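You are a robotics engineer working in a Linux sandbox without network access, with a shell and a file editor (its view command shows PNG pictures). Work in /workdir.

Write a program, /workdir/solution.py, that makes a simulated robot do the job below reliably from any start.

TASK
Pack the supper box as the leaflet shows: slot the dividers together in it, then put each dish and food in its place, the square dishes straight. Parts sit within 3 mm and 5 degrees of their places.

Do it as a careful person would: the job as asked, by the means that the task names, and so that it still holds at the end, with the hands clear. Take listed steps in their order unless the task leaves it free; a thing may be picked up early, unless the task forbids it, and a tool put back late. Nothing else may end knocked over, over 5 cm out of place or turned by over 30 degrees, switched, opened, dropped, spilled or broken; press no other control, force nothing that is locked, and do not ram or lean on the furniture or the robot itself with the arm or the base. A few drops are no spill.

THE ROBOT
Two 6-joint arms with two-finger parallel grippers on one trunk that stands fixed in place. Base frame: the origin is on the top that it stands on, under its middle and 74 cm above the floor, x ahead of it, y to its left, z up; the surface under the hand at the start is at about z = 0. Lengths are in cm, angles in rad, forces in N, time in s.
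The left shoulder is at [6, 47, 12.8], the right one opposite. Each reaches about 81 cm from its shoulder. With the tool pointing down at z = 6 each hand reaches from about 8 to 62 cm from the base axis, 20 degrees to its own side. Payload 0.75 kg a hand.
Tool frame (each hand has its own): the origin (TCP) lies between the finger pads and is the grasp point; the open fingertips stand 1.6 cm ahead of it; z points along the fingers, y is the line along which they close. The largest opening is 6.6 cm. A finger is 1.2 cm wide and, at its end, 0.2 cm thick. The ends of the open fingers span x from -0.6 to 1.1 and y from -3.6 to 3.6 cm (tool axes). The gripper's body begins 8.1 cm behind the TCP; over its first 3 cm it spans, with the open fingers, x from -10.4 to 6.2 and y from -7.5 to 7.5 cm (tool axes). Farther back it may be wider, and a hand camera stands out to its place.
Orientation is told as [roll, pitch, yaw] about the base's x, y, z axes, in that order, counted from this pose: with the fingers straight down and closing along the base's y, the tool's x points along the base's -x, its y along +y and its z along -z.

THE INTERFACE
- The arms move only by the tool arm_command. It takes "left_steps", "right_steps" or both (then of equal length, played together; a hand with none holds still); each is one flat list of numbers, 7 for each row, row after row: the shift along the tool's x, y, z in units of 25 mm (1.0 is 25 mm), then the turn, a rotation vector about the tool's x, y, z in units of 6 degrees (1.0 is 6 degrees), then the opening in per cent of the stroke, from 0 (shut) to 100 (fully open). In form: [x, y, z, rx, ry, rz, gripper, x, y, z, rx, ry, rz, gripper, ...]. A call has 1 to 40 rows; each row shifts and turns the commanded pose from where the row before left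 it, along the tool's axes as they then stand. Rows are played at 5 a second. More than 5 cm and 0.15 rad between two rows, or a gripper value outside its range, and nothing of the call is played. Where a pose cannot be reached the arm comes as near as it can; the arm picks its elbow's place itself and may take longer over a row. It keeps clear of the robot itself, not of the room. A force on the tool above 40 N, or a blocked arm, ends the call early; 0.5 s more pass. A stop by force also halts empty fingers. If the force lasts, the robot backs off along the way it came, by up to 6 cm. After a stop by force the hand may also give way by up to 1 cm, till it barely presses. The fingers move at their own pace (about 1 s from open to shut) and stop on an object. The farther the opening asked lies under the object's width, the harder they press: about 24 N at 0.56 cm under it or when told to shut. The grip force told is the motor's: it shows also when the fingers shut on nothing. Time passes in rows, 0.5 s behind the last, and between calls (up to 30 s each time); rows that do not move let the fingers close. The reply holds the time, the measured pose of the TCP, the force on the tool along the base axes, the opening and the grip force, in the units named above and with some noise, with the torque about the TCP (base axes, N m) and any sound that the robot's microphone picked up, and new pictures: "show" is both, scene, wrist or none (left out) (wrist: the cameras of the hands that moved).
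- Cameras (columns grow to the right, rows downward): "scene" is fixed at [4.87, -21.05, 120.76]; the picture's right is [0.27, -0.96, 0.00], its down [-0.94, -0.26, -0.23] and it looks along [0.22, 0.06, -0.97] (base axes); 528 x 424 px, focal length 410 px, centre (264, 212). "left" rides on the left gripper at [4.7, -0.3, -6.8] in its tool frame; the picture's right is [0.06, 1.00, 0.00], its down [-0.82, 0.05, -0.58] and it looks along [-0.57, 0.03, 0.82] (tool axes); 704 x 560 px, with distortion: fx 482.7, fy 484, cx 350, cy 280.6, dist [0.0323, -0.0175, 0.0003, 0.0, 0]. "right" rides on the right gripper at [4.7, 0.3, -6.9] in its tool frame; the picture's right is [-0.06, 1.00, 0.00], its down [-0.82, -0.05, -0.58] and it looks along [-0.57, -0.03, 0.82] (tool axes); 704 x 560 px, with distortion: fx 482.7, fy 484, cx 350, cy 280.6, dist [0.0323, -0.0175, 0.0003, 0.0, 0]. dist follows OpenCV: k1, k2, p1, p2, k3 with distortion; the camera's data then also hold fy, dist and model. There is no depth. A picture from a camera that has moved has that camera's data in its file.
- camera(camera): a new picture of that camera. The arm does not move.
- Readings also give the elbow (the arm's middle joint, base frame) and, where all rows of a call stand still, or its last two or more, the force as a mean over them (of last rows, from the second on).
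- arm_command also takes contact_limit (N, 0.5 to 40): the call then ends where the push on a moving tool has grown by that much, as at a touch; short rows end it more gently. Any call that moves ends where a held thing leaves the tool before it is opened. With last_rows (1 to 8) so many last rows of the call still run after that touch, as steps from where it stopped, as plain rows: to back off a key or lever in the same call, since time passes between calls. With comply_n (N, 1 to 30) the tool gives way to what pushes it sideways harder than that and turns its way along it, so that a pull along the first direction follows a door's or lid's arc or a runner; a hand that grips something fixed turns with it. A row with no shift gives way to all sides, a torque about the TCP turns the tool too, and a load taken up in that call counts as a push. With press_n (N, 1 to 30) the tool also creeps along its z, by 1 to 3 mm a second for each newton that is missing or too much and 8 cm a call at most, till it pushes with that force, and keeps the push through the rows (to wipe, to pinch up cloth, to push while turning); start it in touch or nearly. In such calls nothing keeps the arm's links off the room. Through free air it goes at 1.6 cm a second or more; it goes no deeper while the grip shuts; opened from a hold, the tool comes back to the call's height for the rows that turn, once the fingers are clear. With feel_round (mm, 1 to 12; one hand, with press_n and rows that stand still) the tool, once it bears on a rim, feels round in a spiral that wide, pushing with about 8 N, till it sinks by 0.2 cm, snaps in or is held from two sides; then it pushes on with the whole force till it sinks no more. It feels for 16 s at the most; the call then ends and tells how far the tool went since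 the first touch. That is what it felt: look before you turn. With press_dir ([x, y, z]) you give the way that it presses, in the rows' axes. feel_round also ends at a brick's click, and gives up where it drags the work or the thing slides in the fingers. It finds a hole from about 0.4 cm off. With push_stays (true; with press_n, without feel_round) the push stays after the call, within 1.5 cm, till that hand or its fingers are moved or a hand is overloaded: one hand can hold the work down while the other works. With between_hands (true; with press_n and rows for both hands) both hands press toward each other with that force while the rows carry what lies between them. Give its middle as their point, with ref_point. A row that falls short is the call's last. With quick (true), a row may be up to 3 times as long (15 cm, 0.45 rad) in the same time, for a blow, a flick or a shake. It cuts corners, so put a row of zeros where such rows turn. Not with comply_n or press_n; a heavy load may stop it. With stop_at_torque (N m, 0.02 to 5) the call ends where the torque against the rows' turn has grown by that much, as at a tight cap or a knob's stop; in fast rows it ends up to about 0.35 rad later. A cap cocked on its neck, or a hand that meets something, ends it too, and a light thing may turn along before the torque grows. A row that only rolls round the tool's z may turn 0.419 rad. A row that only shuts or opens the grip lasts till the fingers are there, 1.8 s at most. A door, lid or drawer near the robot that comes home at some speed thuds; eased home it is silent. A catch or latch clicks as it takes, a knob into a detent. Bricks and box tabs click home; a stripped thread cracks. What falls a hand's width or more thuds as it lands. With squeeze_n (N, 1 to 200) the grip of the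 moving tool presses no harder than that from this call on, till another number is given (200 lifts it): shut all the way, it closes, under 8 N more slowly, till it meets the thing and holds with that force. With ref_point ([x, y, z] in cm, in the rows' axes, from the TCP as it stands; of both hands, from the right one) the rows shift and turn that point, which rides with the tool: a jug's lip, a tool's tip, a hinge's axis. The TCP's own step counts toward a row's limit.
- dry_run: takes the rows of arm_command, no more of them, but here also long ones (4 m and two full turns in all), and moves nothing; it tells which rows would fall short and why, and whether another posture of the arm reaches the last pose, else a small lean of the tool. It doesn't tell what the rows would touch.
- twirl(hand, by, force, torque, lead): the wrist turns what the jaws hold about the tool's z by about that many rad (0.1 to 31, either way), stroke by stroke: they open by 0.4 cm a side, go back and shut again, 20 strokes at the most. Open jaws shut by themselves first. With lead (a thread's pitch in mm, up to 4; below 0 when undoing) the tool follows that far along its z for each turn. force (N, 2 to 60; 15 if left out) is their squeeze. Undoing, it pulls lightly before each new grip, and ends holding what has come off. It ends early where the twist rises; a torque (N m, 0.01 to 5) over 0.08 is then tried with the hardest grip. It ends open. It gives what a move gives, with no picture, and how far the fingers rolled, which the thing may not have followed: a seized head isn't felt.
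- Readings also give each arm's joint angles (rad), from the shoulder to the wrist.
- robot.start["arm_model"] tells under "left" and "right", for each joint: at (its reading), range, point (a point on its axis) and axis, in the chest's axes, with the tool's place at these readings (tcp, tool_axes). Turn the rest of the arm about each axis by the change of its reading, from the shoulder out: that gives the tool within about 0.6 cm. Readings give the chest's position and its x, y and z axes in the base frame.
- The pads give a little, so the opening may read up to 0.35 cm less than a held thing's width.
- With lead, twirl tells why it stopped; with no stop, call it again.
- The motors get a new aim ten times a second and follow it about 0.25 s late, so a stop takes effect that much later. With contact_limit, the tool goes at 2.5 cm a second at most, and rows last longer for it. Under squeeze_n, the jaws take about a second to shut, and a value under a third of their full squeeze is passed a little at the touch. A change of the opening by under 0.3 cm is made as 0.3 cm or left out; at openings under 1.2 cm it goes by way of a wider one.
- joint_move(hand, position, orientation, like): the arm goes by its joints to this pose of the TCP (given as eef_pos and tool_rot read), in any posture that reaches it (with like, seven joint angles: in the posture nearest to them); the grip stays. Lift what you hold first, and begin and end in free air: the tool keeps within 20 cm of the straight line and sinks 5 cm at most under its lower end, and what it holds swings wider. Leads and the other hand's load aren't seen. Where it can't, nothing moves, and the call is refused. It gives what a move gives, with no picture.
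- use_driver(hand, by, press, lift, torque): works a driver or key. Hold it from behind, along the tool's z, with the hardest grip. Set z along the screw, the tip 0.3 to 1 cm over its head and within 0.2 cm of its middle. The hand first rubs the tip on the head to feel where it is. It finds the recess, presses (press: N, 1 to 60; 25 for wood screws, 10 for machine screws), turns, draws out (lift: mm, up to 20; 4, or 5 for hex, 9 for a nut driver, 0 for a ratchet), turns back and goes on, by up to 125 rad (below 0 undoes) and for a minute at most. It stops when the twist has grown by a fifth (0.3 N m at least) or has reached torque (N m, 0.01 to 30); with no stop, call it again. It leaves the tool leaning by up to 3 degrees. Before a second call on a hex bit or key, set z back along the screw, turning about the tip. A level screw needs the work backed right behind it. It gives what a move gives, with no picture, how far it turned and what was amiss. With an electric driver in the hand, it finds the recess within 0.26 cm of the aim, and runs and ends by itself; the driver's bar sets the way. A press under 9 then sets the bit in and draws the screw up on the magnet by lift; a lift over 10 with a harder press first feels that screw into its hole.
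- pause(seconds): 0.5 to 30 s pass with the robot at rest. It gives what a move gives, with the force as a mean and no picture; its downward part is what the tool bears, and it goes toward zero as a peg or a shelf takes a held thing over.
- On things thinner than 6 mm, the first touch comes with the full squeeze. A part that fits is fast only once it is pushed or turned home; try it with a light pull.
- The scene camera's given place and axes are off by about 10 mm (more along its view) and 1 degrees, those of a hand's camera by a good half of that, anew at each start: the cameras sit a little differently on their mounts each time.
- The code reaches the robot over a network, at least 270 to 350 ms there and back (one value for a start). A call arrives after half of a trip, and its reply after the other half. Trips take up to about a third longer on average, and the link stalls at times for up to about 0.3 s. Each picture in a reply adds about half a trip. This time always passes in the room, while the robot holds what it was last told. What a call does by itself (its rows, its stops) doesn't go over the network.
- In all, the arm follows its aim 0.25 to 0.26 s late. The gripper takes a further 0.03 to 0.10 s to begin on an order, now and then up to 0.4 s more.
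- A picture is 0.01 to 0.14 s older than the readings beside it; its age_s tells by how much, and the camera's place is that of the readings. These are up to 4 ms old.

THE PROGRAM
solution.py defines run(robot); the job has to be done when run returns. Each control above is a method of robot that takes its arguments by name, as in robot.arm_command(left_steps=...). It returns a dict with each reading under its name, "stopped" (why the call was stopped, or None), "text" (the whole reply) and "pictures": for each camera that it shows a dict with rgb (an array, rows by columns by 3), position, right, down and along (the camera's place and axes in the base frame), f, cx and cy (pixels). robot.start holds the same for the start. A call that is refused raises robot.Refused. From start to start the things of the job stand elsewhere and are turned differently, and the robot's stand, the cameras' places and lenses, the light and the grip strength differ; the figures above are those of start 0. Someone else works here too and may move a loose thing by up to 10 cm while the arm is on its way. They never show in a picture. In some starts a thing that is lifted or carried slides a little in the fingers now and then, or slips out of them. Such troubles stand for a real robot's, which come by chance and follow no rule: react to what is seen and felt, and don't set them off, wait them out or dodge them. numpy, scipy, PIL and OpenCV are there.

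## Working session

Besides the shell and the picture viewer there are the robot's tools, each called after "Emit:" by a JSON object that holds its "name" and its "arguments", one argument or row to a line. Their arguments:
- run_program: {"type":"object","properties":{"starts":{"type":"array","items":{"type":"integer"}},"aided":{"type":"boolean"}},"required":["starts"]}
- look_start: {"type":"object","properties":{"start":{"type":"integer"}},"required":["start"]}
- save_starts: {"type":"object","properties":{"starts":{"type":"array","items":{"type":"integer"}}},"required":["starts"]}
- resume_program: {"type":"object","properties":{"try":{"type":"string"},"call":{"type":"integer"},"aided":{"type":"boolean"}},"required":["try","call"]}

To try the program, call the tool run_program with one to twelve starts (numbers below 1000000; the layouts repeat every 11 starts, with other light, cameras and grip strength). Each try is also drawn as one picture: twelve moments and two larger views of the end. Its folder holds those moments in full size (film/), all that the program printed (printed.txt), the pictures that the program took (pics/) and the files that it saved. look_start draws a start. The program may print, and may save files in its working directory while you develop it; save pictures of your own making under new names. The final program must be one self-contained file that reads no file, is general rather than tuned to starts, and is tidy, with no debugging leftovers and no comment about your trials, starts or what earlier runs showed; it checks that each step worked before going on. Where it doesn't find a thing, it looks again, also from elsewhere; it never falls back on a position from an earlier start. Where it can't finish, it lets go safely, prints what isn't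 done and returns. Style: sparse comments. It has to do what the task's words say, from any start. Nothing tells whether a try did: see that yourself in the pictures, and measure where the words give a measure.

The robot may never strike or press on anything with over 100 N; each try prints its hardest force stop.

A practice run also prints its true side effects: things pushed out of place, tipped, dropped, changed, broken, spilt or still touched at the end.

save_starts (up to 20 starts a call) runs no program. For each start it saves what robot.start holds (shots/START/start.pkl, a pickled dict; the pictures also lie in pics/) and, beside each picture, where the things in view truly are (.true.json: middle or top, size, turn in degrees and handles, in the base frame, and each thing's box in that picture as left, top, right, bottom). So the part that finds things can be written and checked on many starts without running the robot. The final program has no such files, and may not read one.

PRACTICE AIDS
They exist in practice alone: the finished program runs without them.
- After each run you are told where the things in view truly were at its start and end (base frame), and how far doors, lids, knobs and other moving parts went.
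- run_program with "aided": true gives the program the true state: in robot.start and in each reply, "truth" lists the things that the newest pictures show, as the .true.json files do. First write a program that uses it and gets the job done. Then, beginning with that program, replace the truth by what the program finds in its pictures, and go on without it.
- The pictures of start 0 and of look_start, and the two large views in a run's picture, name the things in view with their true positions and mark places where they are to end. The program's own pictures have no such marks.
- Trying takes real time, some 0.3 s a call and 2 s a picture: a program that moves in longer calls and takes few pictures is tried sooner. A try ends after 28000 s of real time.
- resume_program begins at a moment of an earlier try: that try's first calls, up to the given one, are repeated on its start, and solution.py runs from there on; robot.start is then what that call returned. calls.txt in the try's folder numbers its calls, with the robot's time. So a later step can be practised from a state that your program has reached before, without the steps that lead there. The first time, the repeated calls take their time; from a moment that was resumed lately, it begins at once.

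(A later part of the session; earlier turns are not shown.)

```bash
cd /workdir; cat src/50_things*
```

```text
# ---------------------------------------------------------------- things

ANY = (-999, 999)
BLUE, GREEN, YELLOW = ((205, 270), (0.2, 2), ANY), ((52, 160), (0.2, 2), ANY), ((37, 60), (0.5, 2), (0.6, 9))
WHITE, PINK, RED = (ANY, (-1, 0.24), (0.6, 9)), ((-40, 16), (0.09, 0.42), (0.7, 9)), ((-20, 4), (0.4, 2), ANY)
ORANGE, OCHRE = ((13, 24.5), (0.42, 2), (0.85, 9)), ((32.5, 41), (0.44, 0.75), (0.7, 9))
BROWN, CREAM, BLACK = ((12, 28), (0.25, 2), (0.25, 0.95)), ((34, 46), (0.2, 0.5), (0.85, 9)), (ANY, ANY, (-1, 0.48))
UMBER, PAPER = ((0, 50), ANY, (0, 0.75)), (ANY, (-1, 0.13), (0.7, 9))
GLOSS, DULL = (ANY, ANY, ANY, (-1, 0.25)), (ANY, ANY, (-1, 0.9), (-1, 0.19))


def lathe(*profile):
    """A round body from its radii at some heights."""
    angles = np.arange(40) * np.pi / 20
    return np.vstack([np.c_[r * np.cos(angles), r * np.sin(angles), np.full(40, z)] for r, z in profile])


def square(*profile):
    return np.vstack([grid((-r, r), (-r, r), [z]) for r, z in profile])


def pillow(size, radius=0.0):
    ball = unit(grid(*[(0, 0.41, 1)] * 3)[1:]) * radius + np.array(size) / 2 - radius
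    return np.unique(np.vstack([ball * signs for signs in corners((2, 2, 2))]), axis=0) + [0, 0, size[2] / 2]


class Kind:
    """A shape of convex, coloured parts, with its origin in the middle of its bounds.

    It looks the same after a turn by period degrees, and may lie in one of the falls (attitude, odds)."""

    def __init__(self, name, period, falls, parts, marks=(), walls=0, floors=(0, 1.2), screens=(), sheen=None):
        self.name, self.period, self.floors, self.sheen = name, period * DEG, floors, sheen
        self.rests = [(np.eye(4), 1), *falls]
        self.size = np.ptp(np.vstack([part for part, _ in parts]), axis=0)
        self.parts = [(part - [0, 0, self.size[2] / 2], colour) for part, colour in [*parts, *marks]]
        self.solids, self.screens, self.hollow = len(parts), list(screens), walls > 0
        self.points = np.vstack([part for part, _ in self.parts])
        self.radius = length(self.points).max()
        x, y, z = self.size / 2
        self.hull = grid(np.linspace(-x, x, int(x) + 2), (-y, y), (-z, z))
        self.blocks = [block(0, 0, 0, x, y, z) if period else block(0, 0, 0, x, z)]
        if walls:
            self.blocks = [(turn(Z, k * 2 * np.pi / walls) @ shift(x - 0.16), np.array([0.16, x * np.tan(np.pi / walls), z]))
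                           for k in range(walls)]

    def foot(self, pose):
        return moved(pose, self.points)[:, 2].min()

    def resting(self, pose, floor):
        return shift(z=floor - self.foot(pose)) @ pose

    def outline(self, pose, count, blocks=(), marks=True):
        """Points, tangents and part numbers of the edges that a camera sees of the shape at this pose."""
        parts = [part for part, _ in self.parts[:None if marks else self.solids]]
        spacing = 2 * np.pi * min(self.radius, 7) / length(pose[:3, 3]) / count
        pieces, fronts = [], []
        for k in np.argsort([length(moved(pose, part).mean(0)) for part in parts]):
            pixels = np.float32(project(np.eye(3), moved(pose, parts[k])) * 500)
            ring = parts[k][cv2.convexHull(pixels, returnPoints=False)[:, 0]]
            runs, rays = np.roll(ring, -1, 0) - ring, unit(moved(pose, ring))
            planes = np.cross(rays, np.roll(rays, -1, 0))
            ends = np.cumsum(length(planes))
            places = np.arange(spacing / 2, ends[-1], spacing)
            side = np.searchsorted(ends, places)
            points = ring[side] + runs[side] * (1 - (ends[side] - places) / length(planes)[side])[:, None]
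            seen = ~blocked([*blocks, *carried(pose, self.screens)], np.zeros((1, 3)), moved(pose, points))
            for front in fronts:
                seen &= (unit(moved(pose, points)) @ front.T).min(1) < -0.005
            fronts.append(unit(planes))
            pieces.append((points[seen], unit(runs[side])[seen], np.full(seen.sum(), k)))
        return map(np.concatenate, zip(*pieces))

    def tints(self, view, pixels, parts):
        """How well the pixels, a row for each point, have the colour of that point's part."""
        fit = np.zeros(pixels.shape[:2], np.float32)
        for k in np.unique(parts):
            fit[parts == k] = sample(tint(view, self.sheen or self.parts[k][1]), pixels[parts == k])
        return fit

    def match(self, view, pose, reach, blocks=()):
        points, tangents, parts = self.outline(pose, 40 + 12 * min(self.radius, 7), blocks)

        def strength(lines, colours):
            step, outward = colours[:, 4:] - colours[:, :-4], 2.5 * (lines[:, 2:3] - lines[:, :1])
            inside, outside = (self.tints(view, lines[:, 2:-2] + way * outward, parts) for way in (-1, 1))
            rise = np.sqrt(length(2 * step - step.mean(2, keepdims=True)) / 7)
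            return rise * (1 + (inside - outside) * (0.8 if reach > 3 else 0.3))

        return view.match(pose, points, tangents, reach, strength)

    def sides(self, view, pose, steps, width, blocks, marks):
        """Colour fit just inside and just outside the outline for each shift, where it is seen, and the parts."""
        back = inverse(view.camera)
        count = (20 + 3 * min(self.radius, 7)) * np.clip(0.3 / width, 0.5, 2)
        points, tangents, parts = self.outline(back @ pose, count, carried(back, blocks), marks)
        points, tangents = moved(back @ pose, points), tangents @ (back @ pose)[:3, :3].T
        pixels = project(view.lens, points[:, None] + steps @ back[:3, :3].T)
        outward = (unit(np.cross(tangents, points))[:, :2] * width * view.lens[0, 0] / points[:, 2:])[:, None]
        seen = ~marked(view.hidden, pixels) & (points[:, 2:] > 2)
        return self.tints(view, pixels - outward, parts), self.tints(view, pixels + outward, parts), seen, parts

    def contrast(self, views, pose, steps, width=0.3, blocks=(), fees=0.0):
        """How well the right colours end at the outline, at the best shift of the pose, and that pose."""
        total, count = 0, 0
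        for view in views:
            inside, outside, seen, _ = self.sides(view, pose, steps, width, blocks, False)
            total, count = total + ((inside - outside) * seen).sum(0), count + np.maximum(seen.sum(0), 0.7 * len(seen))
        scores = total / np.maximum(count, 1) - fees
        return scores.max(), shift(*steps[scores.argmax()]) @ pose

    def colouring(self, views, pose, blocks=()):
        """How well each colour shows, in the part where it shows best."""
        samples = [self.sides(view, pose, np.zeros((1, 3)), 0.13, blocks, True) for view in views]
        inside, _, seen, parts = map(np.concatenate, zip(*samples))
        inside, parts, best = inside[seen], parts[seen[:, 0]], {}
        for k in np.unique(parts):
            colour = self.parts[k][1]
            best[colour] = max(best.get(colour, 0), min(1, 2 * inside[parts == k].mean()))
        return np.mean([*best.values()] or [0])

    def fit(self, views, pose, spread, reaches, blocks=(), play=0.04, frame=np.eye(4)):
        """Returns the fitted pose and the share of the outline that lies on edges."""
        screens = {view: carried(inverse(view.camera), blocks) for view in views}
        return refine(pose, spread, reaches, [(view, view.camera) for view in views],
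                      lambda view, at, reach: self.match(view, at, reach, screens[view]), play, frame)[:2]

    def has_room(self, pose, blocks):
        spine = moved(pose, np.linspace(-0.45, 0.45, 9)[:, None] * self.size * [1, 0, 0])
        return self.hollow or np.median(distance_to(blocks, spine[:, None])) > 0.2

    def confirm(self, views, pose, blocks):
        """Fits the shape at rest close to a pose; returns a score up to 1 and the pose."""
        pose, share = self.fit(views, pose, [1, 1, 0.06, 0.01, 0.01, 0.3], (9, 5, 3, 3), blocks)
        if 0.3 < share < 0.65 and len(views) > 1:
            loose = [1, 1, 0.6] + [0.8 / self.radius] * 3
            leaning, better = self.fit(views, pose, loose, (9, 9, 5, 3, 3), blocks)
            pose, share = (leaning, better - 0.12) if better - 0.12 > share else (pose, share)
        contrast, _ = self.contrast(views, pose, np.zeros((1, 3)), blocks=blocks)
        _, odds = max(self.rests, key=lambda rest: np.abs(rest[0][2, :2]) @ np.abs(pose[2, :2]) + rest[0][2, 2] * pose[2, 2])
        odds *= self.has_room(pose, blocks) and self.foot(pose) > -0.7
        return odds * share * self.colouring(views, pose, blocks) * min(1, 0.4 + 1.5 * contrast), pose

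    def align(self, views, near, attitude, floor, blocks):
        """The best contrast and pose at rest in an attitude, about a level pose."""
        stages = [(np.arange(0, max(self.period if abs(attitude[2, 2]) > 0.5 else 2 * np.pi, 0.02) - 0.01, 15 * DEG), 2, 2)]
        if self.radius > 6:
            stages = [(np.array([-3, 0, 3]) * DEG, 7, 5), (np.arange(-2, 3) * DEG, 2, 1)]
        for yaws, along, across in stages:
            steps = grid(np.linspace(-along, along, 17), np.arange(-across, across + 0.1, 0.25), [0]) @ near[:3, :3].T
            poses = [self.resting(near @ turn(Z, yaw) @ attitude, floor) for yaw in yaws]
            contrast, pose = max((self.contrast(views, pose, steps, blocks=blocks) for pose in poses), key=first)
            near = flat(*pose[:2, 3], heading(pose))
        return contrast, pose

    def seek(self, views, near, blocks=(), floors=None):
        """The best score and pose of the shape at rest about a level pose."""
        best = 0, None
        for (attitude, odds), floor in itertools.product(self.rests, floors or self.floors):
            contrast, pose = self.align(views, near, attitude, floor, blocks) if best[0] < odds else (0, None)
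            if contrast > 0.1:
                best = max(best, self.confirm(views, pose, blocks), key=first)
        return best

    def spot(self, views, blocks, count, within=True):
        """Scores and poses at the likeliest places in a part of the map, the best first."""
        height, found = self.size[2] * 0.6 + min(self.floors), []
        for colour, part in {colour: part for part, colour in self.parts[self.solids - 1::-1]}.items():
            charts, seen = map(np.array, zip(*[view.from_above(tint(view, colour), height) for view in views]))
            weights = np.array([view.weight(MAP) for view in views]) * seen
            chart = (charts * weights).sum(0) / (weights.sum(0) + 0.1) * within
            chart[distance_to(blocks, MAP[..., None, :] + [0, 0, 1.7]) < 0] = 0
            extent = np.ptp(part, axis=0)[:2]
            size = np.maximum(0.8 * extent, extent - 1.2) + 0.4
            for near in rectangles(chart, size, 1.8, 1 if self.radius < 6 else 45, count):
                chosen = best_views(views, moved(near, corners(self.size * [0.7, 0.7, 0])) + [0, 0, height], blocks)
                for yaw in (0, np.pi)[:1 + (self.period > 4)] if chosen else ():
                    found.append(self.seek(chosen, near @ turn(Z, yaw), blocks))
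        return sorted([pair for pair in found if pair[0]], key=first, reverse=True)


def best_views(views, points, blocks, count=3):
    worth = [view.weight(points).mean() * (view.sees(points) & ~blocked(blocks, view.camera[None, :3, 3], points)).mean() ** 3
             for view in views]
    return [views[k] for k in np.argsort(worth)[::-1][:count] if worth[k] > 0.15 * max(worth)]


def dish(name, colour, rim):
    return Kind(name, 90, [(ON_SIDE, 0.6), (UPSIDE_DOWN, 0.65)], [(square((2.45, 0), (2.84, 1.78)), colour)],
                [(square((2.81, 1.79)), rim), (square((2.58, 1.8)), colour)], walls=4)


ON_SIDE, ON_END, UPSIDE_DOWN = turn(X, np.pi / 2), turn(Y, np.pi / 2), turn(X, np.pi)
WHITE_DISH, GREEN_DISH = dish('white dish', WHITE, BLUE), dish('green dish', GREEN, UMBER)
BOWL = Kind('blue bowl', 0, [(ON_SIDE, 0.7), (UPSIDE_DOWN, 0.8)],
            [(lathe((1.98, 0), (2.41, 0.44), (2.79, 2.45), (2.74, 2.5)), BLUE)], walls=8)
RADISH = Kind('radish', 0, [(ON_SIDE, 0.95)], [(lathe((1.52, 0), (1.75, 0.26), (1.75, 2.84), (1.52, 3.1)), OCHRE)])
SALMON = Kind('salmon', 180, [(ON_SIDE, 0.85), (ON_END, 0.85)], [(pillow((4.02, 2.63, 2.3), 0.45), ORANGE)])
OMELETTE = Kind('omelette', 180, [(ON_SIDE, 0.85), (ON_END, 0.85)], [(pillow((3.8, 2.8, 2.42), 0.53), YELLOW)])
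RICE = Kind('rice cake', 0, [(ON_SIDE, 0.8), (UPSIDE_DOWN, 0.7)],
            [(lathe((2.53, 0), (2.69, 0.34), (2.69, 2.63), (2.54, 2.89)), WHITE),
             (lathe((0.28, 2.85), (0.66, 3.03), (0.81, 3.31), (0.66, 3.59), (0.28, 3.78)), RED)])
POT = Kind('soy pot', 0, [(ON_SIDE, 0.95)],
           [(lathe((1.51, 0), (1.87, 0.38), (1.87, 3.18), (1.7, 3.68)), BROWN),
            (lathe((1.78, 3.68), (1.78, 4.1)), CREAM), (lathe((0.27, 4.1), (0.5, 4.92)), BROWN)])
SWEET = Kind('bean sweet', 0, [(UPSIDE_DOWN, 0.8)],
             [(lathe((1.8, 0), (2.39, 0.45), (2.43, 1.1), (2.27, 1.9), (1.66, 2.6), (0.8, 2.98), (0.1, 3.1)), PINK)])


class Divider(Kind):
    """A glossy black strip with notches. It is sought in pictures in which all else that is black is masked."""

    def __init__(self, name, span, notches):
        super().__init__(name, 180, [], [(pillow((span, 0.6, 3.6)), BLACK)], sheen=GLOSS)
        self.notches, self.random = notches, np.random.default_rng(0)

    def has_room(self, pose, blocks):
        """It may sink between the slats of the rack."""
        return super().has_room(shift(z=0.9) @ pose, blocks)

    def match_upright(self, view, pose, reach, blocks):
        """Matches the edges that the gloss does not blur: the far one on top, and those of the near face."""
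        eye, (x, y, z) = inverse(pose)[:3, 3], self.size / 2
        side, slant = 1 if eye[1] > 0 else -1, np.arctan2(abs(eye[1]), eye[2])
        edges = [((0.3 - x, -y, z), (x - 0.3, -y, z), -LESS_RED)]
        if slant < 4 * DEG:
            edges.append(((x - 0.3, y, z), (0.3 - x, y, z), -LESS_RED))
        if slant > 15 * DEG:
            edges.append(((x - 0.8, y, -z), (0.8 - x, y, -z), REDDER))
            edges += [((way * x, y, way * z), (way * x, y, -way * z), REDDER) for way in (1, -1) if way * eye[0] < x + 0.5] * 3
        segments = [(*(np.array([start, end]) * [1, side, 1])[::-side], weights) for start, end, weights in edges]
        return view.match_segments(pose, segments, 0.3, reach, carried(inverse(view.camera @ pose), blocks))

    def fit_upright(self, views, start, roll, blocks):
        """The pose over the box, the share of the outline on edges, and how many times an end shows clearly."""
        pose, share, matches = refine(start, [0.6, 0.4, 0.4, roll, 0.06, 0.03], (25, 12, 6, 3, 3),
                                      [(view, view.camera) for view in views],
                                      functools.partial(self.match_upright, blocks=blocks), 0.02, level(start))
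        ends = [match.points[np.abs(match.misses(inverse(view.camera) @ pose)) < 2, 0] for view, match in zip(views, matches)]
        return pose, share, sum((way * along > self.size[0] / 2 - 0.01).sum() > 11 for along in ends for way in (1, -1))

    def notched(self, views, pose):
        """How much the notches stand out from their surround, with a bonus for standing the right way up."""
        points = moved(pose, self.notches[:, None] + grid(np.linspace(-1.2, 1.2, 13), [0], [0]))
        lines = np.float32([sample(view.rgb[..., 0], view.pixels(points)) for view in views])
        lines = np.array([lines, -lines])
        return np.maximum(lines[..., 4:-4].max(-1) - lines[..., [0, 1, -2, -1]].max(-1), 0).mean() + 1.5 * pose[2, 2]

    def spot(self, views, blocks, count, within=True):
        """Scores and poses, in any attitude, at which it covers the most black, the best first."""
        charts = [(tint(view, DULL) + tint(view, GLOSS) - 1) * (view.hidden == 0) for view in views]
        eyes = np.array([view.camera[:3, 3] for view in views])
        face = grid(np.linspace(-0.48, 0.48, 15), [0], (-0.42, 0, 0.42)) * self.size

        def black(points):
            return np.array([sample(chart, view.pixels(points)) for view, chart in zip(views, charts)])

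        def worth(poses):
            areas, points = np.abs(unit(moved(inverse(poses), eyes))) @ [0, 1, 0.17], moved(poses, face)
            return (black(points).mean(-1) * areas.T).sum(0) + np.minimum(points[..., 2].min(1), 0)

        layers = [MAP + [0, 0, z] for z in (0.4, 1.6, 3, 4.6)]
        odds = np.array([np.maximum(black(layer).sum(0), 0.01) ** 4 * within for layer in layers]).ravel()
        points, found = np.reshape(layers, (-1, 3)), []
        odds[distance_to(blocks, points[:, None]) < 0] = 0
        for _ in range(count):
            seeds = np.array([shift(*point) for point in self.random.choice(points, 200, p=odds / odds.sum())])
            poses = jumbled(np.repeat(seeds, 30, 0), [0, 0, 0, 3, 0.1, 3], self.random)
            for k in range(30):
                poses = poses[np.argsort(-worth(poses))[:max(250 - 20 * k, 30)]]
                spread = np.array([2.5, 0.8, 0.8, 0.5, 0.08, 0.08]) * 0.9 ** k
                poses = np.vstack([poses, jumbled(np.repeat(poses, 8, 0), spread, self.random)])
            odds[distance_to(carried(poses[0], self.blocks), points[:, None]) < 3] *= 1e-9
            chosen = best_views(views, moved(poses[0], face), blocks, 4)
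            if len(chosen) > 1:
                pose, _ = self.fit(chosen, poses[0], [1, 0.5, 0.5, 0.25, 0.04, 0.04], (12, 9, 5, 3), blocks, frame=poses[0])
                score, pose = self.confirm(chosen, pose, blocks)
                found.append((score, max(pose, pose @ UPSIDE_DOWN, key=functools.partial(self.notched, chosen))))
        return sorted(found, key=first, reverse=True)


LONG_DIVIDER = Divider('long divider', 26.8, grid((-4.6, 4.6), [0], (0.5, 0.9, 1.3)))
SHORT_DIVIDER = Divider('short divider', 17.8, grid([0], [0], (-0.5, -0.9, -1.3)))
RACK_SLOTS = ((LONG_DIVIDER, 4.45), (SHORT_DIVIDER, 0), (SHORT_DIVIDER, -4.45))
RACK = block(0, 0, -1.6, 7.5, 6.1, 0.8)
FULL_RACK = Kind('rack', 360, [], [(pillow(kind.size) + [0, y, 0], BLACK) for kind, y in RACK_SLOTS],
                 floors=(0.6,), screens=[RACK])
BOARD = Kind('board', 180, [], [(pillow((25, 17, 1.2), 0.2), CREAM)], floors=(0,))
LEAFLET = Kind('leaflet', 360, [], [(np.array([[x, y, z] for x in (-21, 21) for y, z in ((-9.6, 0), (4.3, 26.2))]), PAPER)])
LEAFLET_STAND = [(shift(y=-2.65) @ turn(X, 62 * DEG) @ shift(z=-2), np.array([21.2, 15, 2.1])), block(0, 4, -3, 21.2, 6, 10)]


def spot_leaflet(views):
    """The pose of the leaflet, which faces the robot from the far side, and the share of its outline seen."""
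    pose = shift(65, -5, 13.3)
    for reach in ((15, 36), (7.5, 7.5)):
        steps = grid(*[np.arange(-far, far + 1, 1.5) for far in reach], [0])
        _, pose = max((LEAFLET.contrast(views, flat(*pose[:2, 3], yaw * DEG, 13.3), steps, 1.2)
                       for yaw in range(-115, -64, 5)), key=first)
    views = sorted(views, key=lambda view: -LEAFLET.contrast([view], pose, np.zeros((1, 3)), 1.2)[0])[:5]
    return LEAFLET.fit(views, pose, [2, 2, 0, 0, 0, 0.1], (25, 12, 6, 3), play=0.1)
```

```bash
cd /workdir; cat src/10_geometry* src/20_arm*
```

```text
"""Packs the supper box: dividers, then dishes, then foods, as the leaflet shows.

Each arm first calibrates its joints and its camera on the rim of the box. Things are then
found by colour, located by fitting their outlines, and checked after they are put down.
Lengths are in cm, angles in rad, poses are 4 x 4 matrices; the table top is z = 0.
"""
import functools
import itertools
from dataclasses import dataclass, field

import cv2
import numpy as np
from scipy.spatial.transform import Rotation

DEG = np.pi / 180
X, Y, Z = range(3)


class Trouble(Exception):
    """A step did not work out."""


# ---------------------------------------------------------------- geometry

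def first(pair):
    return pair[0]


def shift(x=0.0, y=0.0, z=0.0):
    pose = np.eye(4)
    pose[:3, 3] = x, y, z
    return pose


def turn(axis, angle):
    """Rotation about a coordinate axis, for one angle or an array of them."""
    i, j = (axis + 1) % 3, (axis + 2) % 3
    pose = np.zeros(np.shape(angle) + (4, 4))
    pose[..., axis, axis] = pose[..., 3, 3] = 1
    pose[..., i, i] = pose[..., j, j] = np.cos(angle)
    pose[..., j, i] = np.sin(angle)
    pose[..., i, j] = -pose[..., j, i]
    return pose


def motion(step):
    """The pose of a shift and a rotation vector."""
    pose = shift(*step[:3])
    pose[:3, :3] = cv2.Rodrigues(np.array(step[3:], float))[0]
    return pose


def jumbled(poses, spread, random):
    """The poses, each shifted and turned at random along its own axes."""
    steps = random.normal(size=(len(poses), 6)) * spread
    poses = poses @ turn(Z, steps[:, 5]) @ turn(Y, steps[:, 4]) @ turn(X, steps[:, 3])
    poses[:, :3, 3] = moved(poses, steps[:, None, :3])[:, 0]
    return poses


def inverse(pose):
    return np.linalg.inv(pose)


def offset(start, end):
    """The shift and rotation vector that lead from start to end, in the axes of start."""
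    step = inverse(start) @ end
    return np.r_[step[:3, 3], Rotation.from_matrix(step[:3, :3]).as_rotvec()]


def moved(pose, points):
    return points @ np.swapaxes(pose[..., :3, :3], -1, -2) + pose[..., None, :3, 3]


def flat(x, y, yaw, z=0.0):
    return shift(x, y, z) @ turn(Z, yaw)


def heading(pose):
    return np.arctan2(pose[1, 0], pose[0, 0])


def level(pose):
    return flat(*pose[:2, 3], heading(pose))


def righted(pose):
    return flat(*pose[:2, 3], heading(pose), pose[2, 3])


def lean(pose):
    return np.arccos(np.clip(pose[2, 2], -1, 1))


def length(vectors):
    return np.linalg.norm(vectors, axis=-1)


def unit(vectors):
    return vectors / np.maximum(length(vectors), 1e-9)[..., None]


def grid(*axes):
    return np.array(list(itertools.product(*axes)), float)


def corners(size):
    return grid(*[(-s / 2, s / 2) for s in size])


def carried(pose, blocks):
    return [(pose @ at, half) for at, half in blocks]


def block(x, y, z, *half):
    """A box from its middle and three half sizes, or an upright cylinder from a radius and a half height."""
    return shift(x, y, z), np.array(half, float)


def distance_to(blocks, centres, radii=0.0):
    """The least distance of each set of balls from the blocks."""
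    least = np.full(centres.shape[:-2], np.inf)
    for pose, half in blocks:
        local = np.abs(moved(inverse(pose), centres))
        beyond = (local if len(half) == 3 else np.stack([length(local[..., :2]), local[..., 2]], -1)) - half
        least = np.minimum(least, (length(np.maximum(beyond, 0)) + np.minimum(beyond.max(-1), 0) - radii).min(-1))
    return least


def blocked(blocks, eyes, points):
    """For each eye and point, whether a block lies between them."""
    hit = np.zeros(np.broadcast_shapes(eyes.shape, points.shape)[:-1], bool)
    for pose, half in blocks:
        half = half if len(half) == 3 else half[[0, 0, 1]] * [0.9, 0.9, 1]
        start, end = moved(inverse(pose), eyes), moved(inverse(pose), points)
        times = (np.array([-half, half]).reshape(2, *[1] * hit.ndim, 3) - start) / (end - start + 1e-9)
        hit |= np.maximum(times.min(0).max(-1), 0) < np.minimum(times.max(0).min(-1), 0.99)
    return hit


def robust_fit(misses, start, spread, tolerance, rounds=5):
    """Gauss-Newton with Cauchy weights and a prior of the given widths about zero."""
    values = np.array(start, float)
    for _ in range(rounds):
        errors = misses(values)
        slopes = np.array([misses(values + step) - errors for step in np.diag(spread) * 1e-4]) * 1e4
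        weighted = slopes / (tolerance ** 2 + errors ** 2)
        values -= spread * np.linalg.solve(weighted @ slopes.T + np.eye(len(values)),
                                           weighted @ errors + values / spread)
    return values


# ---------------------------------------------------------------- arm

# The tool frame used here has its origin between the fingertips.
TIP = shift(0.36, 0, 1.55)
UPPER_ARM, FOREARM, WRIST = (5.96, 0, 30.0), 30.0, 19.97
JOINT_LOW = np.array([-2.9, -1.3, 0.6, -1.6, 0.25, -2.95])
JOINT_HIGH = np.array([2.9, 1.16, 2.75, 1.6, 2.1, 2.95])
SWING = np.array([0.5, 1.8, -2.0, 0.9, 0.9, 0.7]) * DEG
WIDEST_BAND = np.array([0.07, 1.5, 0.45, 0.1, 0.1, 0.05]) * DEG
STIFFNESS = np.array([200, 230, 230, 90, 115, 40]) * 100  # N cm per rad
ROW_UNITS = np.array([2.5] * 3 + [6 * DEG] * 3)
FULL_OPENING = 6.6
PARKED = np.array([0.0, -0.55, 2.0, 0.0, 1.45, 0.0])

# One finger as cross-sections: z, least and most x, inner and outer y from the pad.
FINGER = np.array([[0.0, -0.51, 0.5, 0.0, 0.17], [-5.2, -2.37, 1.52, 0.51, 2.47],
                   [-6.0, -2.7, 2.2, 0.58, 2.6], [-7.2, -3.15, 2.55, 0.65, 2.7]])
# Rail, camera, motor and bracket of the gripper as balls: x, y, z, radius.
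GRIPPER = np.array([(-0.4, y, -11.8, 2.6) for y in np.linspace(-5.8, 5.8, 5)]
                   + [(-0.4, y, -8.8, 2.2) for y in (-4.4, -2, 2, 4.4)]
                   + [(4.8, 0, -9.4, 1.4), (2.6, 0, -10.2, 1.2), (-8.2, 0, -14.6, 3.2), (-4.5, 0, -15.5, 2.2),
                      (-0.4, 0, -15.5, 3.4), (-0.4, 0, -19, 3.6), (-0.4, 0, -22, 4.2)])
# The robot keeps its hand, taken as wide open, out of these zones under the shoulder.
KEEP_OUT = [block(0, 0, -12.8, 11.3, 9.3), block(0, 0, -12.8, 6.2, 15)]


def links(joints):
    """Upper arm, forearm and TCP as seen from the shoulder."""
    q = np.moveaxis(joints, -1, 0)
    upper = turn(Z, q[0]) @ turn(Y, q[1])
    fore = upper @ shift(*UPPER_ARM) @ turn(Y, q[2])
    tcp = fore @ shift(z=FOREARM) @ turn(Z, q[3]) @ turn(Y, q[4]) @ turn(Z, q[5]) @ shift(z=WRIST)
    return upper, fore, tcp


def joints_for(tcp):
    wrist = tcp[..., :3, 3] - WRIST * tcp[..., :3, 2]
    upper, crook = np.hypot(UPPER_ARM[0], UPPER_ARM[2]), np.arctan2(UPPER_ARM[0], UPPER_ARM[2])
    bend = np.arccos(np.clip((length(wrist) ** 2 - upper ** 2 - FOREARM ** 2) / (2 * upper * FOREARM), -1, 1))
    waist = np.arctan2(wrist[..., 1], wrist[..., 0])
    shoulder = (np.arctan2(length(wrist[..., :2]), wrist[..., 2]) - crook
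                - np.arctan2(FOREARM * np.sin(bend), upper + FOREARM * np.cos(bend)))
    rest = turn(Y, -shoulder - bend - crook) @ turn(Z, -waist) @ tcp
    return np.stack([waist, shoulder, bend + crook, np.arctan2(rest[..., 1, 2], rest[..., 0, 2]),
                     np.arccos(np.clip(rest[..., 2, 2], -1, 1)), np.arctan2(rest[..., 2, 1], -rest[..., 2, 0])], -1)


def outreach(joints):
    """How far the wrist is from the waist's axis."""
    shoulder, elbow = joints[..., 1], joints[..., 2]
    return UPPER_ARM[0] * np.cos(shoulder) + UPPER_ARM[2] * np.sin(shoulder) + FOREARM * np.sin(shoulder + elbow)


def within_limits(joints):
    return ((joints > JOINT_LOW) & (joints < JOINT_HIGH)).all(-1) & (outreach(joints) > 8)


def stiffness(joints):
    """A cost that grows toward the ends of the joints' ranges."""
    return np.exp(np.minimum(np.abs(joints - (JOINT_LOW + JOINT_HIGH) / 2) - (JOINT_HIGH - JOINT_LOW) / 2, 1) / 0.15).sum(-1)


def paced(start, end, pace):
    """Joint positions on the way to end, one for each row of at most pace cm."""
    steps = np.diff(links(np.linspace(start, end, 21))[2], axis=0) * 20
    rows = max(length(steps[:, :3, 3]).max() / pace, length(steps[:, :3, :3].reshape(20, 9)).max() / 0.195)
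    return list(np.linspace(start, end, int(rows) + 2)[1:])


def bearing(joints):
    """How far the aim must lead the joints for each newton with which the hand is to push down."""
    return (links(joints)[2] - links(joints + 1e-5 * np.eye(6))[2])[:, 2, 3] / 1e-5 / STIFFNESS


def pointing(yaw, tilt=0.0):
    """Fingers down, then tipped about their closing axis toward the heading yaw."""
    return turn(Z, yaw) @ turn(Y, np.pi - tilt)


def finger_points(opening, sides, depths, across=2):
    x0, x1, y0, y1 = (np.interp(depths, -FINGER[:, 0], column) for column in FINGER.T[1:])
    return np.vstack([np.c_[x, side * (opening / 2 + y), -np.asarray(depths)]
                      for side in sides for x in np.linspace(x0, x1, across) for y in (y0, y1)])


def hand_balls(opening, fine=False):
    depths = np.r_[np.linspace(0, 4, 11), 5.2, 7.2] if fine else np.linspace(0, 7.2, 7)
    points = finger_points(opening, (1, -1), depths, 2 + fine)
    return np.vstack([points, GRIPPER[:, :3]]), np.r_[np.zeros(len(points)), GRIPPER[:, 3]]


def reserve(joints):
    points, radii = hand_balls(FULL_OPENING)
    return distance_to(KEEP_OUT, moved(links(joints)[2] @ TIP, points), radii)


class Arm:
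    """One arm with its camera. Its joints have friction, so each is led beyond its goal."""

    def __init__(self, robot, name):
        self.robot, self.name = robot, name
        self.shoulder = shift(6, 47 if name == 'left' else -47, 12.8)
        self.read(robot.start)
        picture = robot.start['pictures'][name]
        camera = shift(*picture['position'])
        camera[:3, :3] = Rotation.from_matrix(np.c_[picture['right'], picture['down'], picture['along']]).as_matrix()
        self.given_mount = inverse(self.tcp @ TIP) @ camera
        self.lens = np.array([[picture['f'], 0, picture['cx']], [0, picture['fy'], picture['cy']], [0, 0, 1]])
        self.size = picture['rgb'].shape[1::-1]
        self.undistortion = cv2.initUndistortRectifyMap(self.lens, np.array(picture['dist'], float), None,
                                                        self.lens, self.size, cv2.CV_32FC1)
        self.set_errors(np.zeros(18))
        self.aim, self.sag, self.band, self.way = self.tcp, np.zeros(6), np.zeros(6), np.zeros(6)
        self.jaws = self.opening
        self.held, self.hold, self.width = None, None, None
        self.gain = np.full(3, 1 / 150)

    def set_errors(self, errors):
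        """Joint zeros, the stand and the camera mount, six numbers each."""
        self.errors = errors
        self.base = self.shoulder @ motion(errors[6:12])
        self.mount = motion(errors[12:]) @ self.given_mount

    def read(self, reply):
        self.reply = reply
        self.tcp = shift(*reply[self.name + '_eef_pos']) @ np.diag([-1.0, 1, -1, 1])
        self.tcp[:3, :3] = Rotation.from_euler('xyz', reply[self.name + '_tool_rot']).as_matrix() @ self.tcp[:3, :3]
        self.joints = joints_for(inverse(self.shoulder) @ self.tcp)
        self.opening = reply[self.name + '_opening']

    def tool(self, joints=None):
        """Where the fingertips truly are at these readings."""
        return self.base @ links((self.joints if joints is None else joints) + self.errors[:6])[2] @ TIP

    def load(self):
        return self.tool() @ self.hold

    def solve(self, tool):
        return joints_for(inverse(self.base) @ tool @ inverse(TIP)) - self.errors[:6]

    def balls(self, joints=None):
        """Centres and radii of balls that cover the load, the hand, the forearm and the upper arm."""
        upper, fore, tcp = (self.base @ link
                            for link in links((self.joints if joints is None else joints) + self.errors[:6]))
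        along, (hand, radii) = np.linspace(0.15, 1, 6)[:, None], hand_balls(self.opening)
        load = moved(self.hold, self.held.kind.hull) if self.held else np.zeros((0, 3))
        centres = np.concatenate([moved(tcp @ TIP, np.vstack([load, hand])),
                                  moved(fore, along * [0, 0, FOREARM]), moved(upper, along * UPPER_ARM)], -2)
        return centres, np.r_[np.zeros(len(load)), radii, np.full(12, 4.5)]

    def play(self, aims, **options):
        """Sends joint aims as rows."""
        for k in range(0, len(aims), 40):
            aim, steps = self.aim, []
            for joints in aims[k:k + 40]:
                row = np.round(offset(aim, self.shoulder @ links(joints)[2]) / ROW_UNITS, 4)
                aim = aim @ motion(row * ROW_UNITS)
                steps += [*row.tolist(), round(float(np.clip(self.jaws / FULL_OPENING, 0, 1)) * 100, 1)]
            try:
                self.read(self.robot.arm_command(**{self.name + '_steps': steps}, **options))
            except self.robot.Refused as refusal:
                raise Trouble(f'a move of the {self.name} arm was refused ({refusal})') from refusal
            self.aim = aim
            if self.reply['stopped'] or 'out of reach' in self.reply['text']:
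                self.aim, self.way = self.tcp, np.zeros(6)
                raise Trouble(f'the {self.name} arm was stopped ({self.reply["stopped"] or "out of reach"})')

    def aimed(self):
        return joints_for(inverse(self.shoulder) @ self.aim)

    def follow(self, path, pace=3.5, learn=0.0):
        """Goes through the joint positions of path at pace cm a row."""
        aims, here = [self.aimed()], self.joints
        for goal in path:
            way = np.where(np.abs(goal - here) > 0.03 * DEG, np.sign(goal - here), self.way)
            lead = self.sag + way * self.band
            if (way != self.way).any():
                aims += paced(aims[-1], here + lead, 3.5)
            aims += paced(aims[-1], goal + lead, pace)
            here, self.way = goal, way
        self.play(aims[1:])
        self.sag = np.clip(self.sag + learn * (here - self.joints), -3 * DEG, 3 * DEG)

    def swing(self):
        """Moves the joints slowly to and fro, which shows the middle and the width of their dead bands here."""
        middle, leads = self.joints + self.sag, []
        for way in (1, -1):
            self.play(np.linspace(self.aimed(), middle + way * SWING, 8)[1:])
            leads.append(self.aimed() - self.joints)
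        self.sag, self.way = np.mean(leads, 0), -np.sign(SWING)
        self.band = np.minimum(np.abs(leads[0] - leads[1]) / 2, WIDEST_BAND)
        note('swing', self.name, self.sag / DEG, self.band / DEG)

    def line(self, start, end):
        step = offset(start, end)
        parts = int(max(length(step[:3]) / 1.5, length(step[3:]) / 0.1)) + 1
        return self.solve(np.array([start @ motion(step * k / parts) for k in range(1, parts + 1)]))

    def slide(self, *tools, pace=1.2, learn=0.7):
        """Goes through the tool poses on straight lines."""
        path = np.vstack([self.line(*pair) for pair in zip((self.tool(),) + tools, tools)])
        if np.abs(np.diff(np.vstack([self.joints, path]), axis=0)).max() > 0.6:
            raise Trouble(f'the {self.name} arm has no straight way')
        self.follow(path, pace, learn)

    def nudge(self, tool, tries=1):
        """Shifts the aim by what the hand lacks to tool, which leaves the friction in the joints as it is."""
        for _ in range(tries):
            step = (self.shoulder @ links(self.solve(tool))[2] - self.tcp)[:3, 3]
            if length(step) < 0.15:
                break
            rows = int(length(step) / 0.5) + 1
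            aims = np.array([shift(*step * k / rows) @ self.aim for k in range(1, rows + 1)])
            self.play(joints_for(inverse(self.shoulder) @ aims))

    def trim(self, pose, hold, points, slack):
        """Brings the points of a thing at hold in the hand within slack of their places at pose, in free air.

        The wrist moves in uneven steps, so this takes some tries. The shoulder, which sticks most, is left out."""
        def misses(joints):
            return ((moved(inverse(pose) @ self.tool(joints) @ hold, points) - points) / slack).reshape(*joints.shape[:-1], -1)

        ease = np.array([1, 0, 0.3, 1, 1, 1]) * 0.5 * DEG
        for k in range(30):
            errors = misses(self.joints)
            note('trim', k, errors.reshape(-1, 3) * slack)
            if np.abs(errors).max() < 1 + k / 40:
                return True
            slopes = (misses(self.joints + 0.01 * np.diag(ease)) - errors) * 100
            step = -0.6 * ease * np.linalg.solve(slopes @ slopes.T + np.eye(6), slopes @ errors)
            self.play([self.aimed() + step] * 2)
        return False

    def settle(self, pose, hold, points, slack, way=(0, 0, -1)):
        """Comes along a way until the points of a thing at hold in the hand are within slack of their places at pose."""
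        tool = pose @ inverse(hold)
        for k in range(6):
            self.slide(shift(*np.multiply(way, -0.6)) @ tool, tool, pace=0.4, learn=0.6)
            miss = moved(inverse(pose) @ self.tool() @ hold, points) - points
            note('settle', self.name, k, np.abs(miss).max(0))
            if (np.abs(miss) < np.multiply(slack, 1 + k / 6)).all():
                break

    def press(self, lowest, most):
        """Pushes straight down, with up to most newtons, till the fingertips are at lowest or sink no more."""
        start, force = self.tool(), 6
        while force <= most and self.tool()[2, 3] > lowest and self.reply[self.name + '_ft_force'][2] < 29:
            height = self.tool()[2, 3]
            joints = self.solve(shift(z=height - 0.25 - start[2, 3]) @ start)
            self.play(np.linspace(self.aimed(), joints + self.sag + force * bearing(joints), 4)[1:])
            force += 4 * (height - self.tool()[2, 3] < 0.15)
            note('press', force, (self.tool() - start)[:3, 3], self.reply[self.name + '_ft_force'])

    def relax(self):
        """Aims at the middle of the dead bands, where the joints neither push nor creep."""
        self.play(paced(self.aimed(), self.joints + self.sag, 0.5))
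        self.way = np.zeros(6)

    def set_jaws(self, opening, squeeze=200):
        """Sets the jaws and waits till they stand still."""
        self.jaws, before = opening, np.inf
        while abs(self.opening - before) > 0.15:
            before = self.opening
            self.play([self.aimed()] * 2, squeeze_n=squeeze)

    def picture(self):
        self.play([self.aimed()], show='wrist')
        return View(self, self.reply['pictures'][self.name]['rgb'])
```

```bash
cd /workdir; cat src/60_motion* src/40_box*
```

```text
# ---------------------------------------------------------------- moving and looking

TRAVEL_HEIGHT = 7.0
POLE = [block(0, 0, 60, 2.5, 60), block(0, 0, 2, 5, 2.5)]
BEHIND_POLE = [block(-10, 0, 60, 10, 4, 60)]
STANDS = [part for y in (47, -47) for part in (block(6, y, 8, 5.5, 8), block(6, y, 1, 9.7, 1.5))]
BACK_OF_TABLE = [block(66, 0, 14, 17, 90, 14)]
PANTRY_CORNERS = [block(74, 52, 5, 10, 20, 5), block(74, -62, 10, 10, 21, 10.5)]
TABLE = grid(np.arange(2, 72, 4), np.arange(-70, 54, 4), [1.5])


class Cell:
    """The two arms and what stands in their way."""

    def __init__(self, robot):
        self.arms = [Arm(robot, 'left'), Arm(robot, 'right')]
        self.random = np.random.default_rng(0)
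        self.furniture = BACK_OF_TABLE
        self.box = None

    def other(self, arm):
        return self.arms[arm is self.arms[0]]

    def nearer(self, point):
        return sorted(self.arms, key=lambda arm: length(arm.shoulder[:3, 3] - point))

    def surroundings(self):
        return self.furniture + POLE + STANDS

    def leeway(self, centres, radii):
        return np.minimum(distance_to(self.furniture + POLE + BEHIND_POLE, centres, radii),
                          distance_to(STANDS, centres[..., :-6, :], radii[:-6]))

    def room(self, arm, joints, floor=TRAVEL_HEIGHT, mate=None):
        """How far the arm is, at these joints, from the floor level, the furniture and the other arm."""
        centres, radii = arm.balls(joints)
        room = np.minimum(self.leeway(centres, radii), reserve(joints)) - 1.4
        others, sizes = self.other(arm).balls(mate)
        squares = ((centres ** 2).sum(-1)[..., None] + (others ** 2).sum(-1)[..., None, :]
                   - 2 * centres @ np.swapaxes(others, -1, -2))
        room = np.minimum(room, (np.sqrt(np.abs(squares)) - radii[:, None] - sizes).min((-1, -2)) - 2)
        return np.minimum(room, (centres[..., 2] - radii).min(-1) - floor)

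    def route(self, arm, goal):
        """Joint positions that lead away from anything too near and to goal through free air, or None."""
        def folded(joints, share):
            return joints + share * (PARKED - joints) * [0, 1, 1, 1, 1, 0]

        start = arm.joints
        if self.room(arm, start) < 0:
            steps = self.random.normal(0, 0.04, (200, 6))
            start = start + steps[np.argmax(self.room(arm, start + steps) - stiffness(start + steps) - 10 * length(steps))]
        rooms = self.room(arm, np.array([start, goal])) - 0.2
        middle = (start + goal) / 2
        ways = [[]] + [[folded(middle, share)] for share in (0.15, 0.3, 0.6)]
        ways += [[folded(start, share), folded(goal, share)] for share in (0.2, 0.5, 1)]
        for near in ([middle], [folded(start, 0.3), folded(goal, 0.3)]):
            ways += list(near + self.random.normal(0, 0.45, (60, len(near), 6)) * [1, 0.6, 0.6, 1, 1, 2])
        for way in ways:
            stops = [start, *way, goal]
            joints = np.vstack([np.linspace(a, b, int(np.abs(b - a).max() / 0.06) + 4)[1:]
                                for a, b in zip(stops, stops[1:])])
            needed = np.minimum(np.clip(rooms.min(), -1.3, 0), rooms[0] + 8 * np.abs(joints - start).max(1))
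            if all(map(within_limits, way)) and outreach(joints).min() > 6 and (self.room(arm, joints) > needed).all():
                return stops
        return None

    def travel(self, arm, goal):
        way = self.route(arm, goal)
        if way is None and self.park(self.other(arm)):
            way = self.route(arm, goal)
        if way is None:
            raise Trouble(f'the {arm.name} arm has no free way')
        arm.follow(way, 2.5 if arm.held else 4.0)
        arm.swing()

    def park(self, arm):
        """Folds an empty arm away; tells whether it moved."""
        way = None if arm.held or np.abs(arm.joints - PARKED).max() < 0.1 else self.route(arm, PARKED)
        if way:
            arm.follow(way, 4.0)
        return bool(way)

    def viewpoints(self, arm, points, distance, elevation, blocks=(), count=1500, targets=None):
        """Random joint positions that aim the camera at the targets, with the points that each sees."""
        targets = points.mean(0)[None] if targets is None else targets
        azimuth, roll = self.random.uniform(-np.pi, np.pi, (2, count))
        cameras = turn(Z, azimuth) @ turn(Y, np.pi / 2 + self.random.uniform(*elevation, count) * DEG) @ turn(Z, roll)
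        cameras[:, :3, 3] = (self.random.choice(targets, count)
                             - self.random.uniform(*distance, (count, 1)) * cameras[:, :3, 2])
        cameras = cameras @ turn(X, -self.random.uniform(0.02, 0.25, count))
        joints = arm.solve(cameras @ inverse(arm.mount))
        good = within_limits(joints) & (distance_to(STANDS, moved(cameras @ inverse(arm.mount), GRIPPER[:, :3])) > 9)
        joints, cameras = joints[good], cameras[good]
        seen = ~marked(finger_mask(arm, FULL_OPENING, 20), project(arm.lens, moved(inverse(cameras), points)))
        eyes = cameras[:, None, :3, 3]
        seen &= ~blocked([*blocks, *POLE], eyes, points[None])
        centres, radii = self.other(arm).balls()
        for centre, radius in zip(centres[radii > 0], radii[radii > 0]):
            part = np.clip(((centre - eyes) * (points - eyes)).sum(2) / ((points - eyes) ** 2).sum(2), 0, 1)
            seen &= length(eyes + part[..., None] * (points - eyes) - centre) > radius + 0.5
        return joints, cameras, seen

    def snap(self, arm):
        view = arm.picture()
        self.other(arm).read(arm.reply)
        view.mate = self.other(arm).joints
        view.hide(self.other(arm))
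        return view

    def visit(self, arm, joints, costs):
        """Takes a picture from the cheapest of the joint positions that can be reached."""
        order = np.argsort(costs)[:300]
        order = order[np.isfinite(costs[order])]
        for k in order[self.room(arm, joints[order]) > 0.5][:4] if len(order) else ():
            way = self.route(arm, joints[k])
            if way:
                arm.jaws = FULL_OPENING
                try:
                    arm.follow(way, 4.0)
                    return self.snap(arm)
                except Trouble as trouble:
                    print(f'Looking round: {trouble}.')
        return None

    def look(self, arm, points, distance, elevation, blocks=(), unlike=None):
        """Takes a picture of the points, from another side than the view unlike; None if it cannot."""
        joints, cameras, seen = self.viewpoints(arm, points, distance, elevation, [*blocks, *self.furniture])
        rays = cameras[:, :3, 3] - points.mean(0)
        costs = 10 * (1 - seen.mean(1)) + 0.25 * length(joints - arm.joints) + 0.06 * length(rays)
        if unlike:
            costs += 4 * np.maximum(unit(rays) @ unit(unlike.camera[:3, 3] - points.mean(0)), 0.3)
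        return self.visit(arm, joints, np.where(seen.mean(1) > 0.4, costs, np.inf))

    def survey(self, count, views=()):
        """Adds pictures from high up, count for each arm, of the parts of the table seen least."""
        views = list(views)
        for arm in self.arms:
            self.park(self.other(arm))
            side = TABLE[TABLE[:, 1] * np.sign(arm.shoulder[1, 3]) > -12]
            for _ in range(count):
                joints, cameras, seen = self.viewpoints(arm, side, (38, 56), (50, 90), count=3000, targets=side)
                lack = np.maximum(1 - sum(view.weight(side) * view.sees(side) for view in views), 0.05)
                gain = np.minimum(view_weight(cameras[:, None, :3, 3] - side) * seen, lack).sum(1)
                views += filter(None, [self.visit(arm, joints, 2 * length(joints - arm.joints) - gain)])
        return views

    def calibration_poses(self, arm, count):
        """Views of the box that differ as much as can be, in a short order."""
        joints, _, seen = self.viewpoints(arm, moved(self.box, BOX_RIM), (24, 48), (38, 90), self.furniture, 5000)
        joints = joints[np.argsort(-seen.mean(1))[:max((seen.mean(1) > 0.7).sum(), 60)][:400]]
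        joints = joints[self.room(arm, joints) > 3]
        if len(joints) < count:
            raise Trouble(f'the {arm.name} arm cannot look at the box')
        scaled = joints * [3, 1.5, 1.5, 1, 1, 0.6]
        chosen = [0]
        while len(chosen) < count:
            chosen.append(length(scaled[:, None] - scaled[chosen]).min(1).argmax())
        poses, rest = [arm.joints], list(joints[chosen])
        while rest:
            poses.append(rest.pop(length(np.array(rest) - poses[-1]).argmin()))
        return poses[1:]

    def calibrate(self):
        """Calibrates both arms on the box and returns the pictures taken."""
        for arm in self.arms:
            arm.set_errors(np.zeros(18))
        views, sightings = self.survey(3), []
        fingers = {arm: measure_fingers([view for view in views if view.arm is arm]) for arm in self.arms}
        self.box = spot_box(views)
        if self.box is None:
            raise Trouble('the box was not found')
        for arm in self.arms[::-1]:
            self.park(self.other(arm))
            own = []
            for joints in self.calibration_poses(arm, 10):
                for view in filter(None, [self.visit(arm, joints[None], np.zeros(1))]):
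                    views.append(view)
                    own += filter(None, [sight_box(view, self.box)])
                    self.box = adjust([arm], self.box, own, fingers) if own else self.box
            if len(own) < 6:
                raise Trouble(f'the {arm.name} camera saw too little of the box')
            sightings += own
            fingers[arm] = measure_fingers([view for view in views if view.arm is arm])
            balance([view for view in views if view.arm is arm])
        self.box = adjust(self.arms, self.box, sightings, fingers)
        misfits = [np.median(np.abs(matches.misses(inverse(view.camera) @ self.box))) for view, matches in sightings]
        note('calibrated', self.box, len(sightings), max(misfits))
        if sorted(misfits)[-2] > 2:
            raise Trouble('the pictures of the box do not agree')
        for view in views:
            view.hide(self.other(view.arm))
        return views

# ---------------------------------------------------------------- box and calibration

BOX_INSIDE, BOX_HEIGHT, BOX_FLOOR, SLOT_TOP = (27.0, 18.0), 4.4, 0.6, 4.2
SLOT_DEPTH = SLOT_TOP - BOX_FLOOR
BOX_RIM = grid(np.linspace(-13.5, 13.5, 7), (-9, 9), [BOX_HEIGHT])
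BOX_RIM = np.vstack([BOX_RIM, grid((-13.5, 13.5), np.linspace(-4.5, 4.5, 3), [BOX_HEIGHT])])
BOX_LINES = (grid(np.arange(-13, 14), (-9, 0, 9), [BOX_HEIGHT]),
             grid((-13.5, -4.6, 4.6, 13.5), np.arange(-8.5, 9), [BOX_HEIGHT]))
BOX_WALLS = [wall for way in (1, -1) for wall in (block(13.8 * way, 0, 2.2, 0.3, 9.6, 2.2),
                                                   block(0, 9.3 * way, 2.2, 14.1, 0.3, 2.2))]
BOX_TOPS = [(shift(z=2.15) @ at, half * [1, 1, 0.02]) for at, half in BOX_WALLS]
TABLE_COLOUR = np.array([1, 0.733, 0.48])
ERROR_SPREAD = np.r_[np.array([1, 1, 1, 3, 3, 3]) * DEG, [0.5] * 3, [0.5 * DEG] * 3, [0.6] * 3, [0.8 * DEG] * 3]


def match_box(view, pose, reach, blocks=(), divided=False):
    """The red-to-black edges of the rim and the dividers and, close up, the rim against the table."""
    eye, segments = inverse(pose)[:3, 3], []
    for side in range(4):
        spin = turn(Z, side * np.pi / 2)
        far, wide = (13.51, 9.0) if side % 2 == 0 else (9.0, 13.51)
        out = spin[:3, 0] @ eye
        lines = [(far + 0.03, 4.38, LESS_RED) if out > far else (far, 4.29, LESS_RED)]
        if reach < 10 and out < far + 0.5:
            lines.append((far + 0.585, 4.38, BRIGHTER))
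        if divided:
            lines += [(x - 0.3, SLOT_TOP, LESS_RED) for x in ((0,) if side % 2 else (-4.6, 4.6)) if out > x]
        segments += [(*moved(spin, np.array([[x, wide - 0.5, z], [x, 0.5 - wide, z]])), tone) for x, z, tone in lines]
    return view.match_segments(pose, segments, 0.6 if length(eye) > 22 else 0.3, reach, blocks)


def spot_box(views):
    chart = max((view.from_above(view.rgb[..., 0] > 2.0 * view.rgb[..., 1] + 10, BOX_HEIGHT)[0] for view in views),
                key=np.sum)
    return rectangles(chart, BOX_INSIDE, 3, 60, 1)[0] if chart.sum() > 500 else None


def match_fingers(view, pose, reach):
    segments = []
    for side in (1, -1):
        chain = (np.array([[-2.13, 0.45, -4.55], [-0.51, 0, 0], [0.5, 0, 0], [0.5, 0.168, 0], [1.0, 1.3, -2.55]])
                 + [0, view.opening / 2, 0]) * [1, side, 1]
        for start, end in (chain[0:2], chain[1:3], chain[3:5]):
            start, end = start + 0.12 * unit(end - start), end + 0.12 * unit(start - end)
            segments.append((start, end, BRIGHTER) if side > 0 else (end, start, BRIGHTER))
    return view.match_segments(pose, segments, 0.1, reach, masked=False)


def measure_fingers(views):
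    """Matches the outline of the open fingers in the mean of pictures with various backgrounds."""
    arm = views[0].arm
    blend = View(arm, views[0].rgb)
    blend.rgb, blend.opening = np.mean([view.rgb for view in views], 0, np.float32), views[0].opening
    fits = [refine(shift(*step), ERROR_SPREAD[12:] * [1, 1, 1, 2, 2, 2], (70, 45, 25, 12, 6, 3, 3),
                   [(blend, arm.given_mount)], match_fingers) for step in grid(*[(0, 1, -1)] * 3)]
    pose, share, matches = max(fits, key=lambda fit: fit[1] - length(offset(np.eye(4), fit[0])[3:]))
    note('fingers', share, [0])
    if share < 0.6:
        raise Trouble(f'the {arm.name} camera does not show its fingers')
    arm.set_errors(np.r_[arm.errors[:12], offset(pose, np.eye(4))])
    return matches[0]


def adjust(arms, box, sightings, fingers):
    """Finds the arms' errors and the box's pose that explain all sightings (view, matches) of the rim."""
    spread = np.r_[np.tile(ERROR_SPREAD, len(arms)), 20, 20, 1]

    def misses(values):
        for arm, errors in zip(arms, values[:-3].reshape(-1, 18)):
            arm.set_errors(errors)
        pose = box @ flat(*values[-3:])
        return np.concatenate([matches.misses(inverse(view.camera) @ pose) for view, matches in sightings]
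                              + [fingers[arm].misses(inverse(arm.mount)) for arm in arms])

    values = np.concatenate([arm.errors for arm in arms] + [np.zeros(3)])
    for tolerance in (30, 6, 1.5):
        values = robust_fit(misses, values, spread, tolerance, 3)
    misses(values)
    return box @ flat(*values[-3:])


def sight_box(view, box):
    """Matches the rim in one picture without trusting the camera's pose."""
    spread, eyes = [4, 4, 4, 0.1, 0.1, 0.1], [(view, view.camera)]
    for fresh in (False, True):
        start = spot_box([view]) if fresh else box
        if start is not None:
            start = start @ turn(Z, np.pi * (start[:2, 0] @ box[:2, 0] < 0))
            _, share, matches = refine(start, spread, (45, 25, 12, 6, 3, 3), eyes, match_box)
            if share > 0.8 and len(matches[0].points) > 90:
                return view, matches[0]
    return None


def balance(views):
    """Sets a camera's colour gains so that the table has its usual colour."""
    points = grid(np.arange(5, 55, 2), np.arange(-55, 50, 2), [0])
    colours = 1.0 + np.vstack([sample(view.rgb, view.pixels(points[view.sees(points)])[None])[0]
                               for view in views if view.sees(points).any()])
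    views[0].arm.gain = TABLE_COLOUR / (np.median(colours[:, 1]) * np.median(colours / colours[:, 1:2], 0))
```

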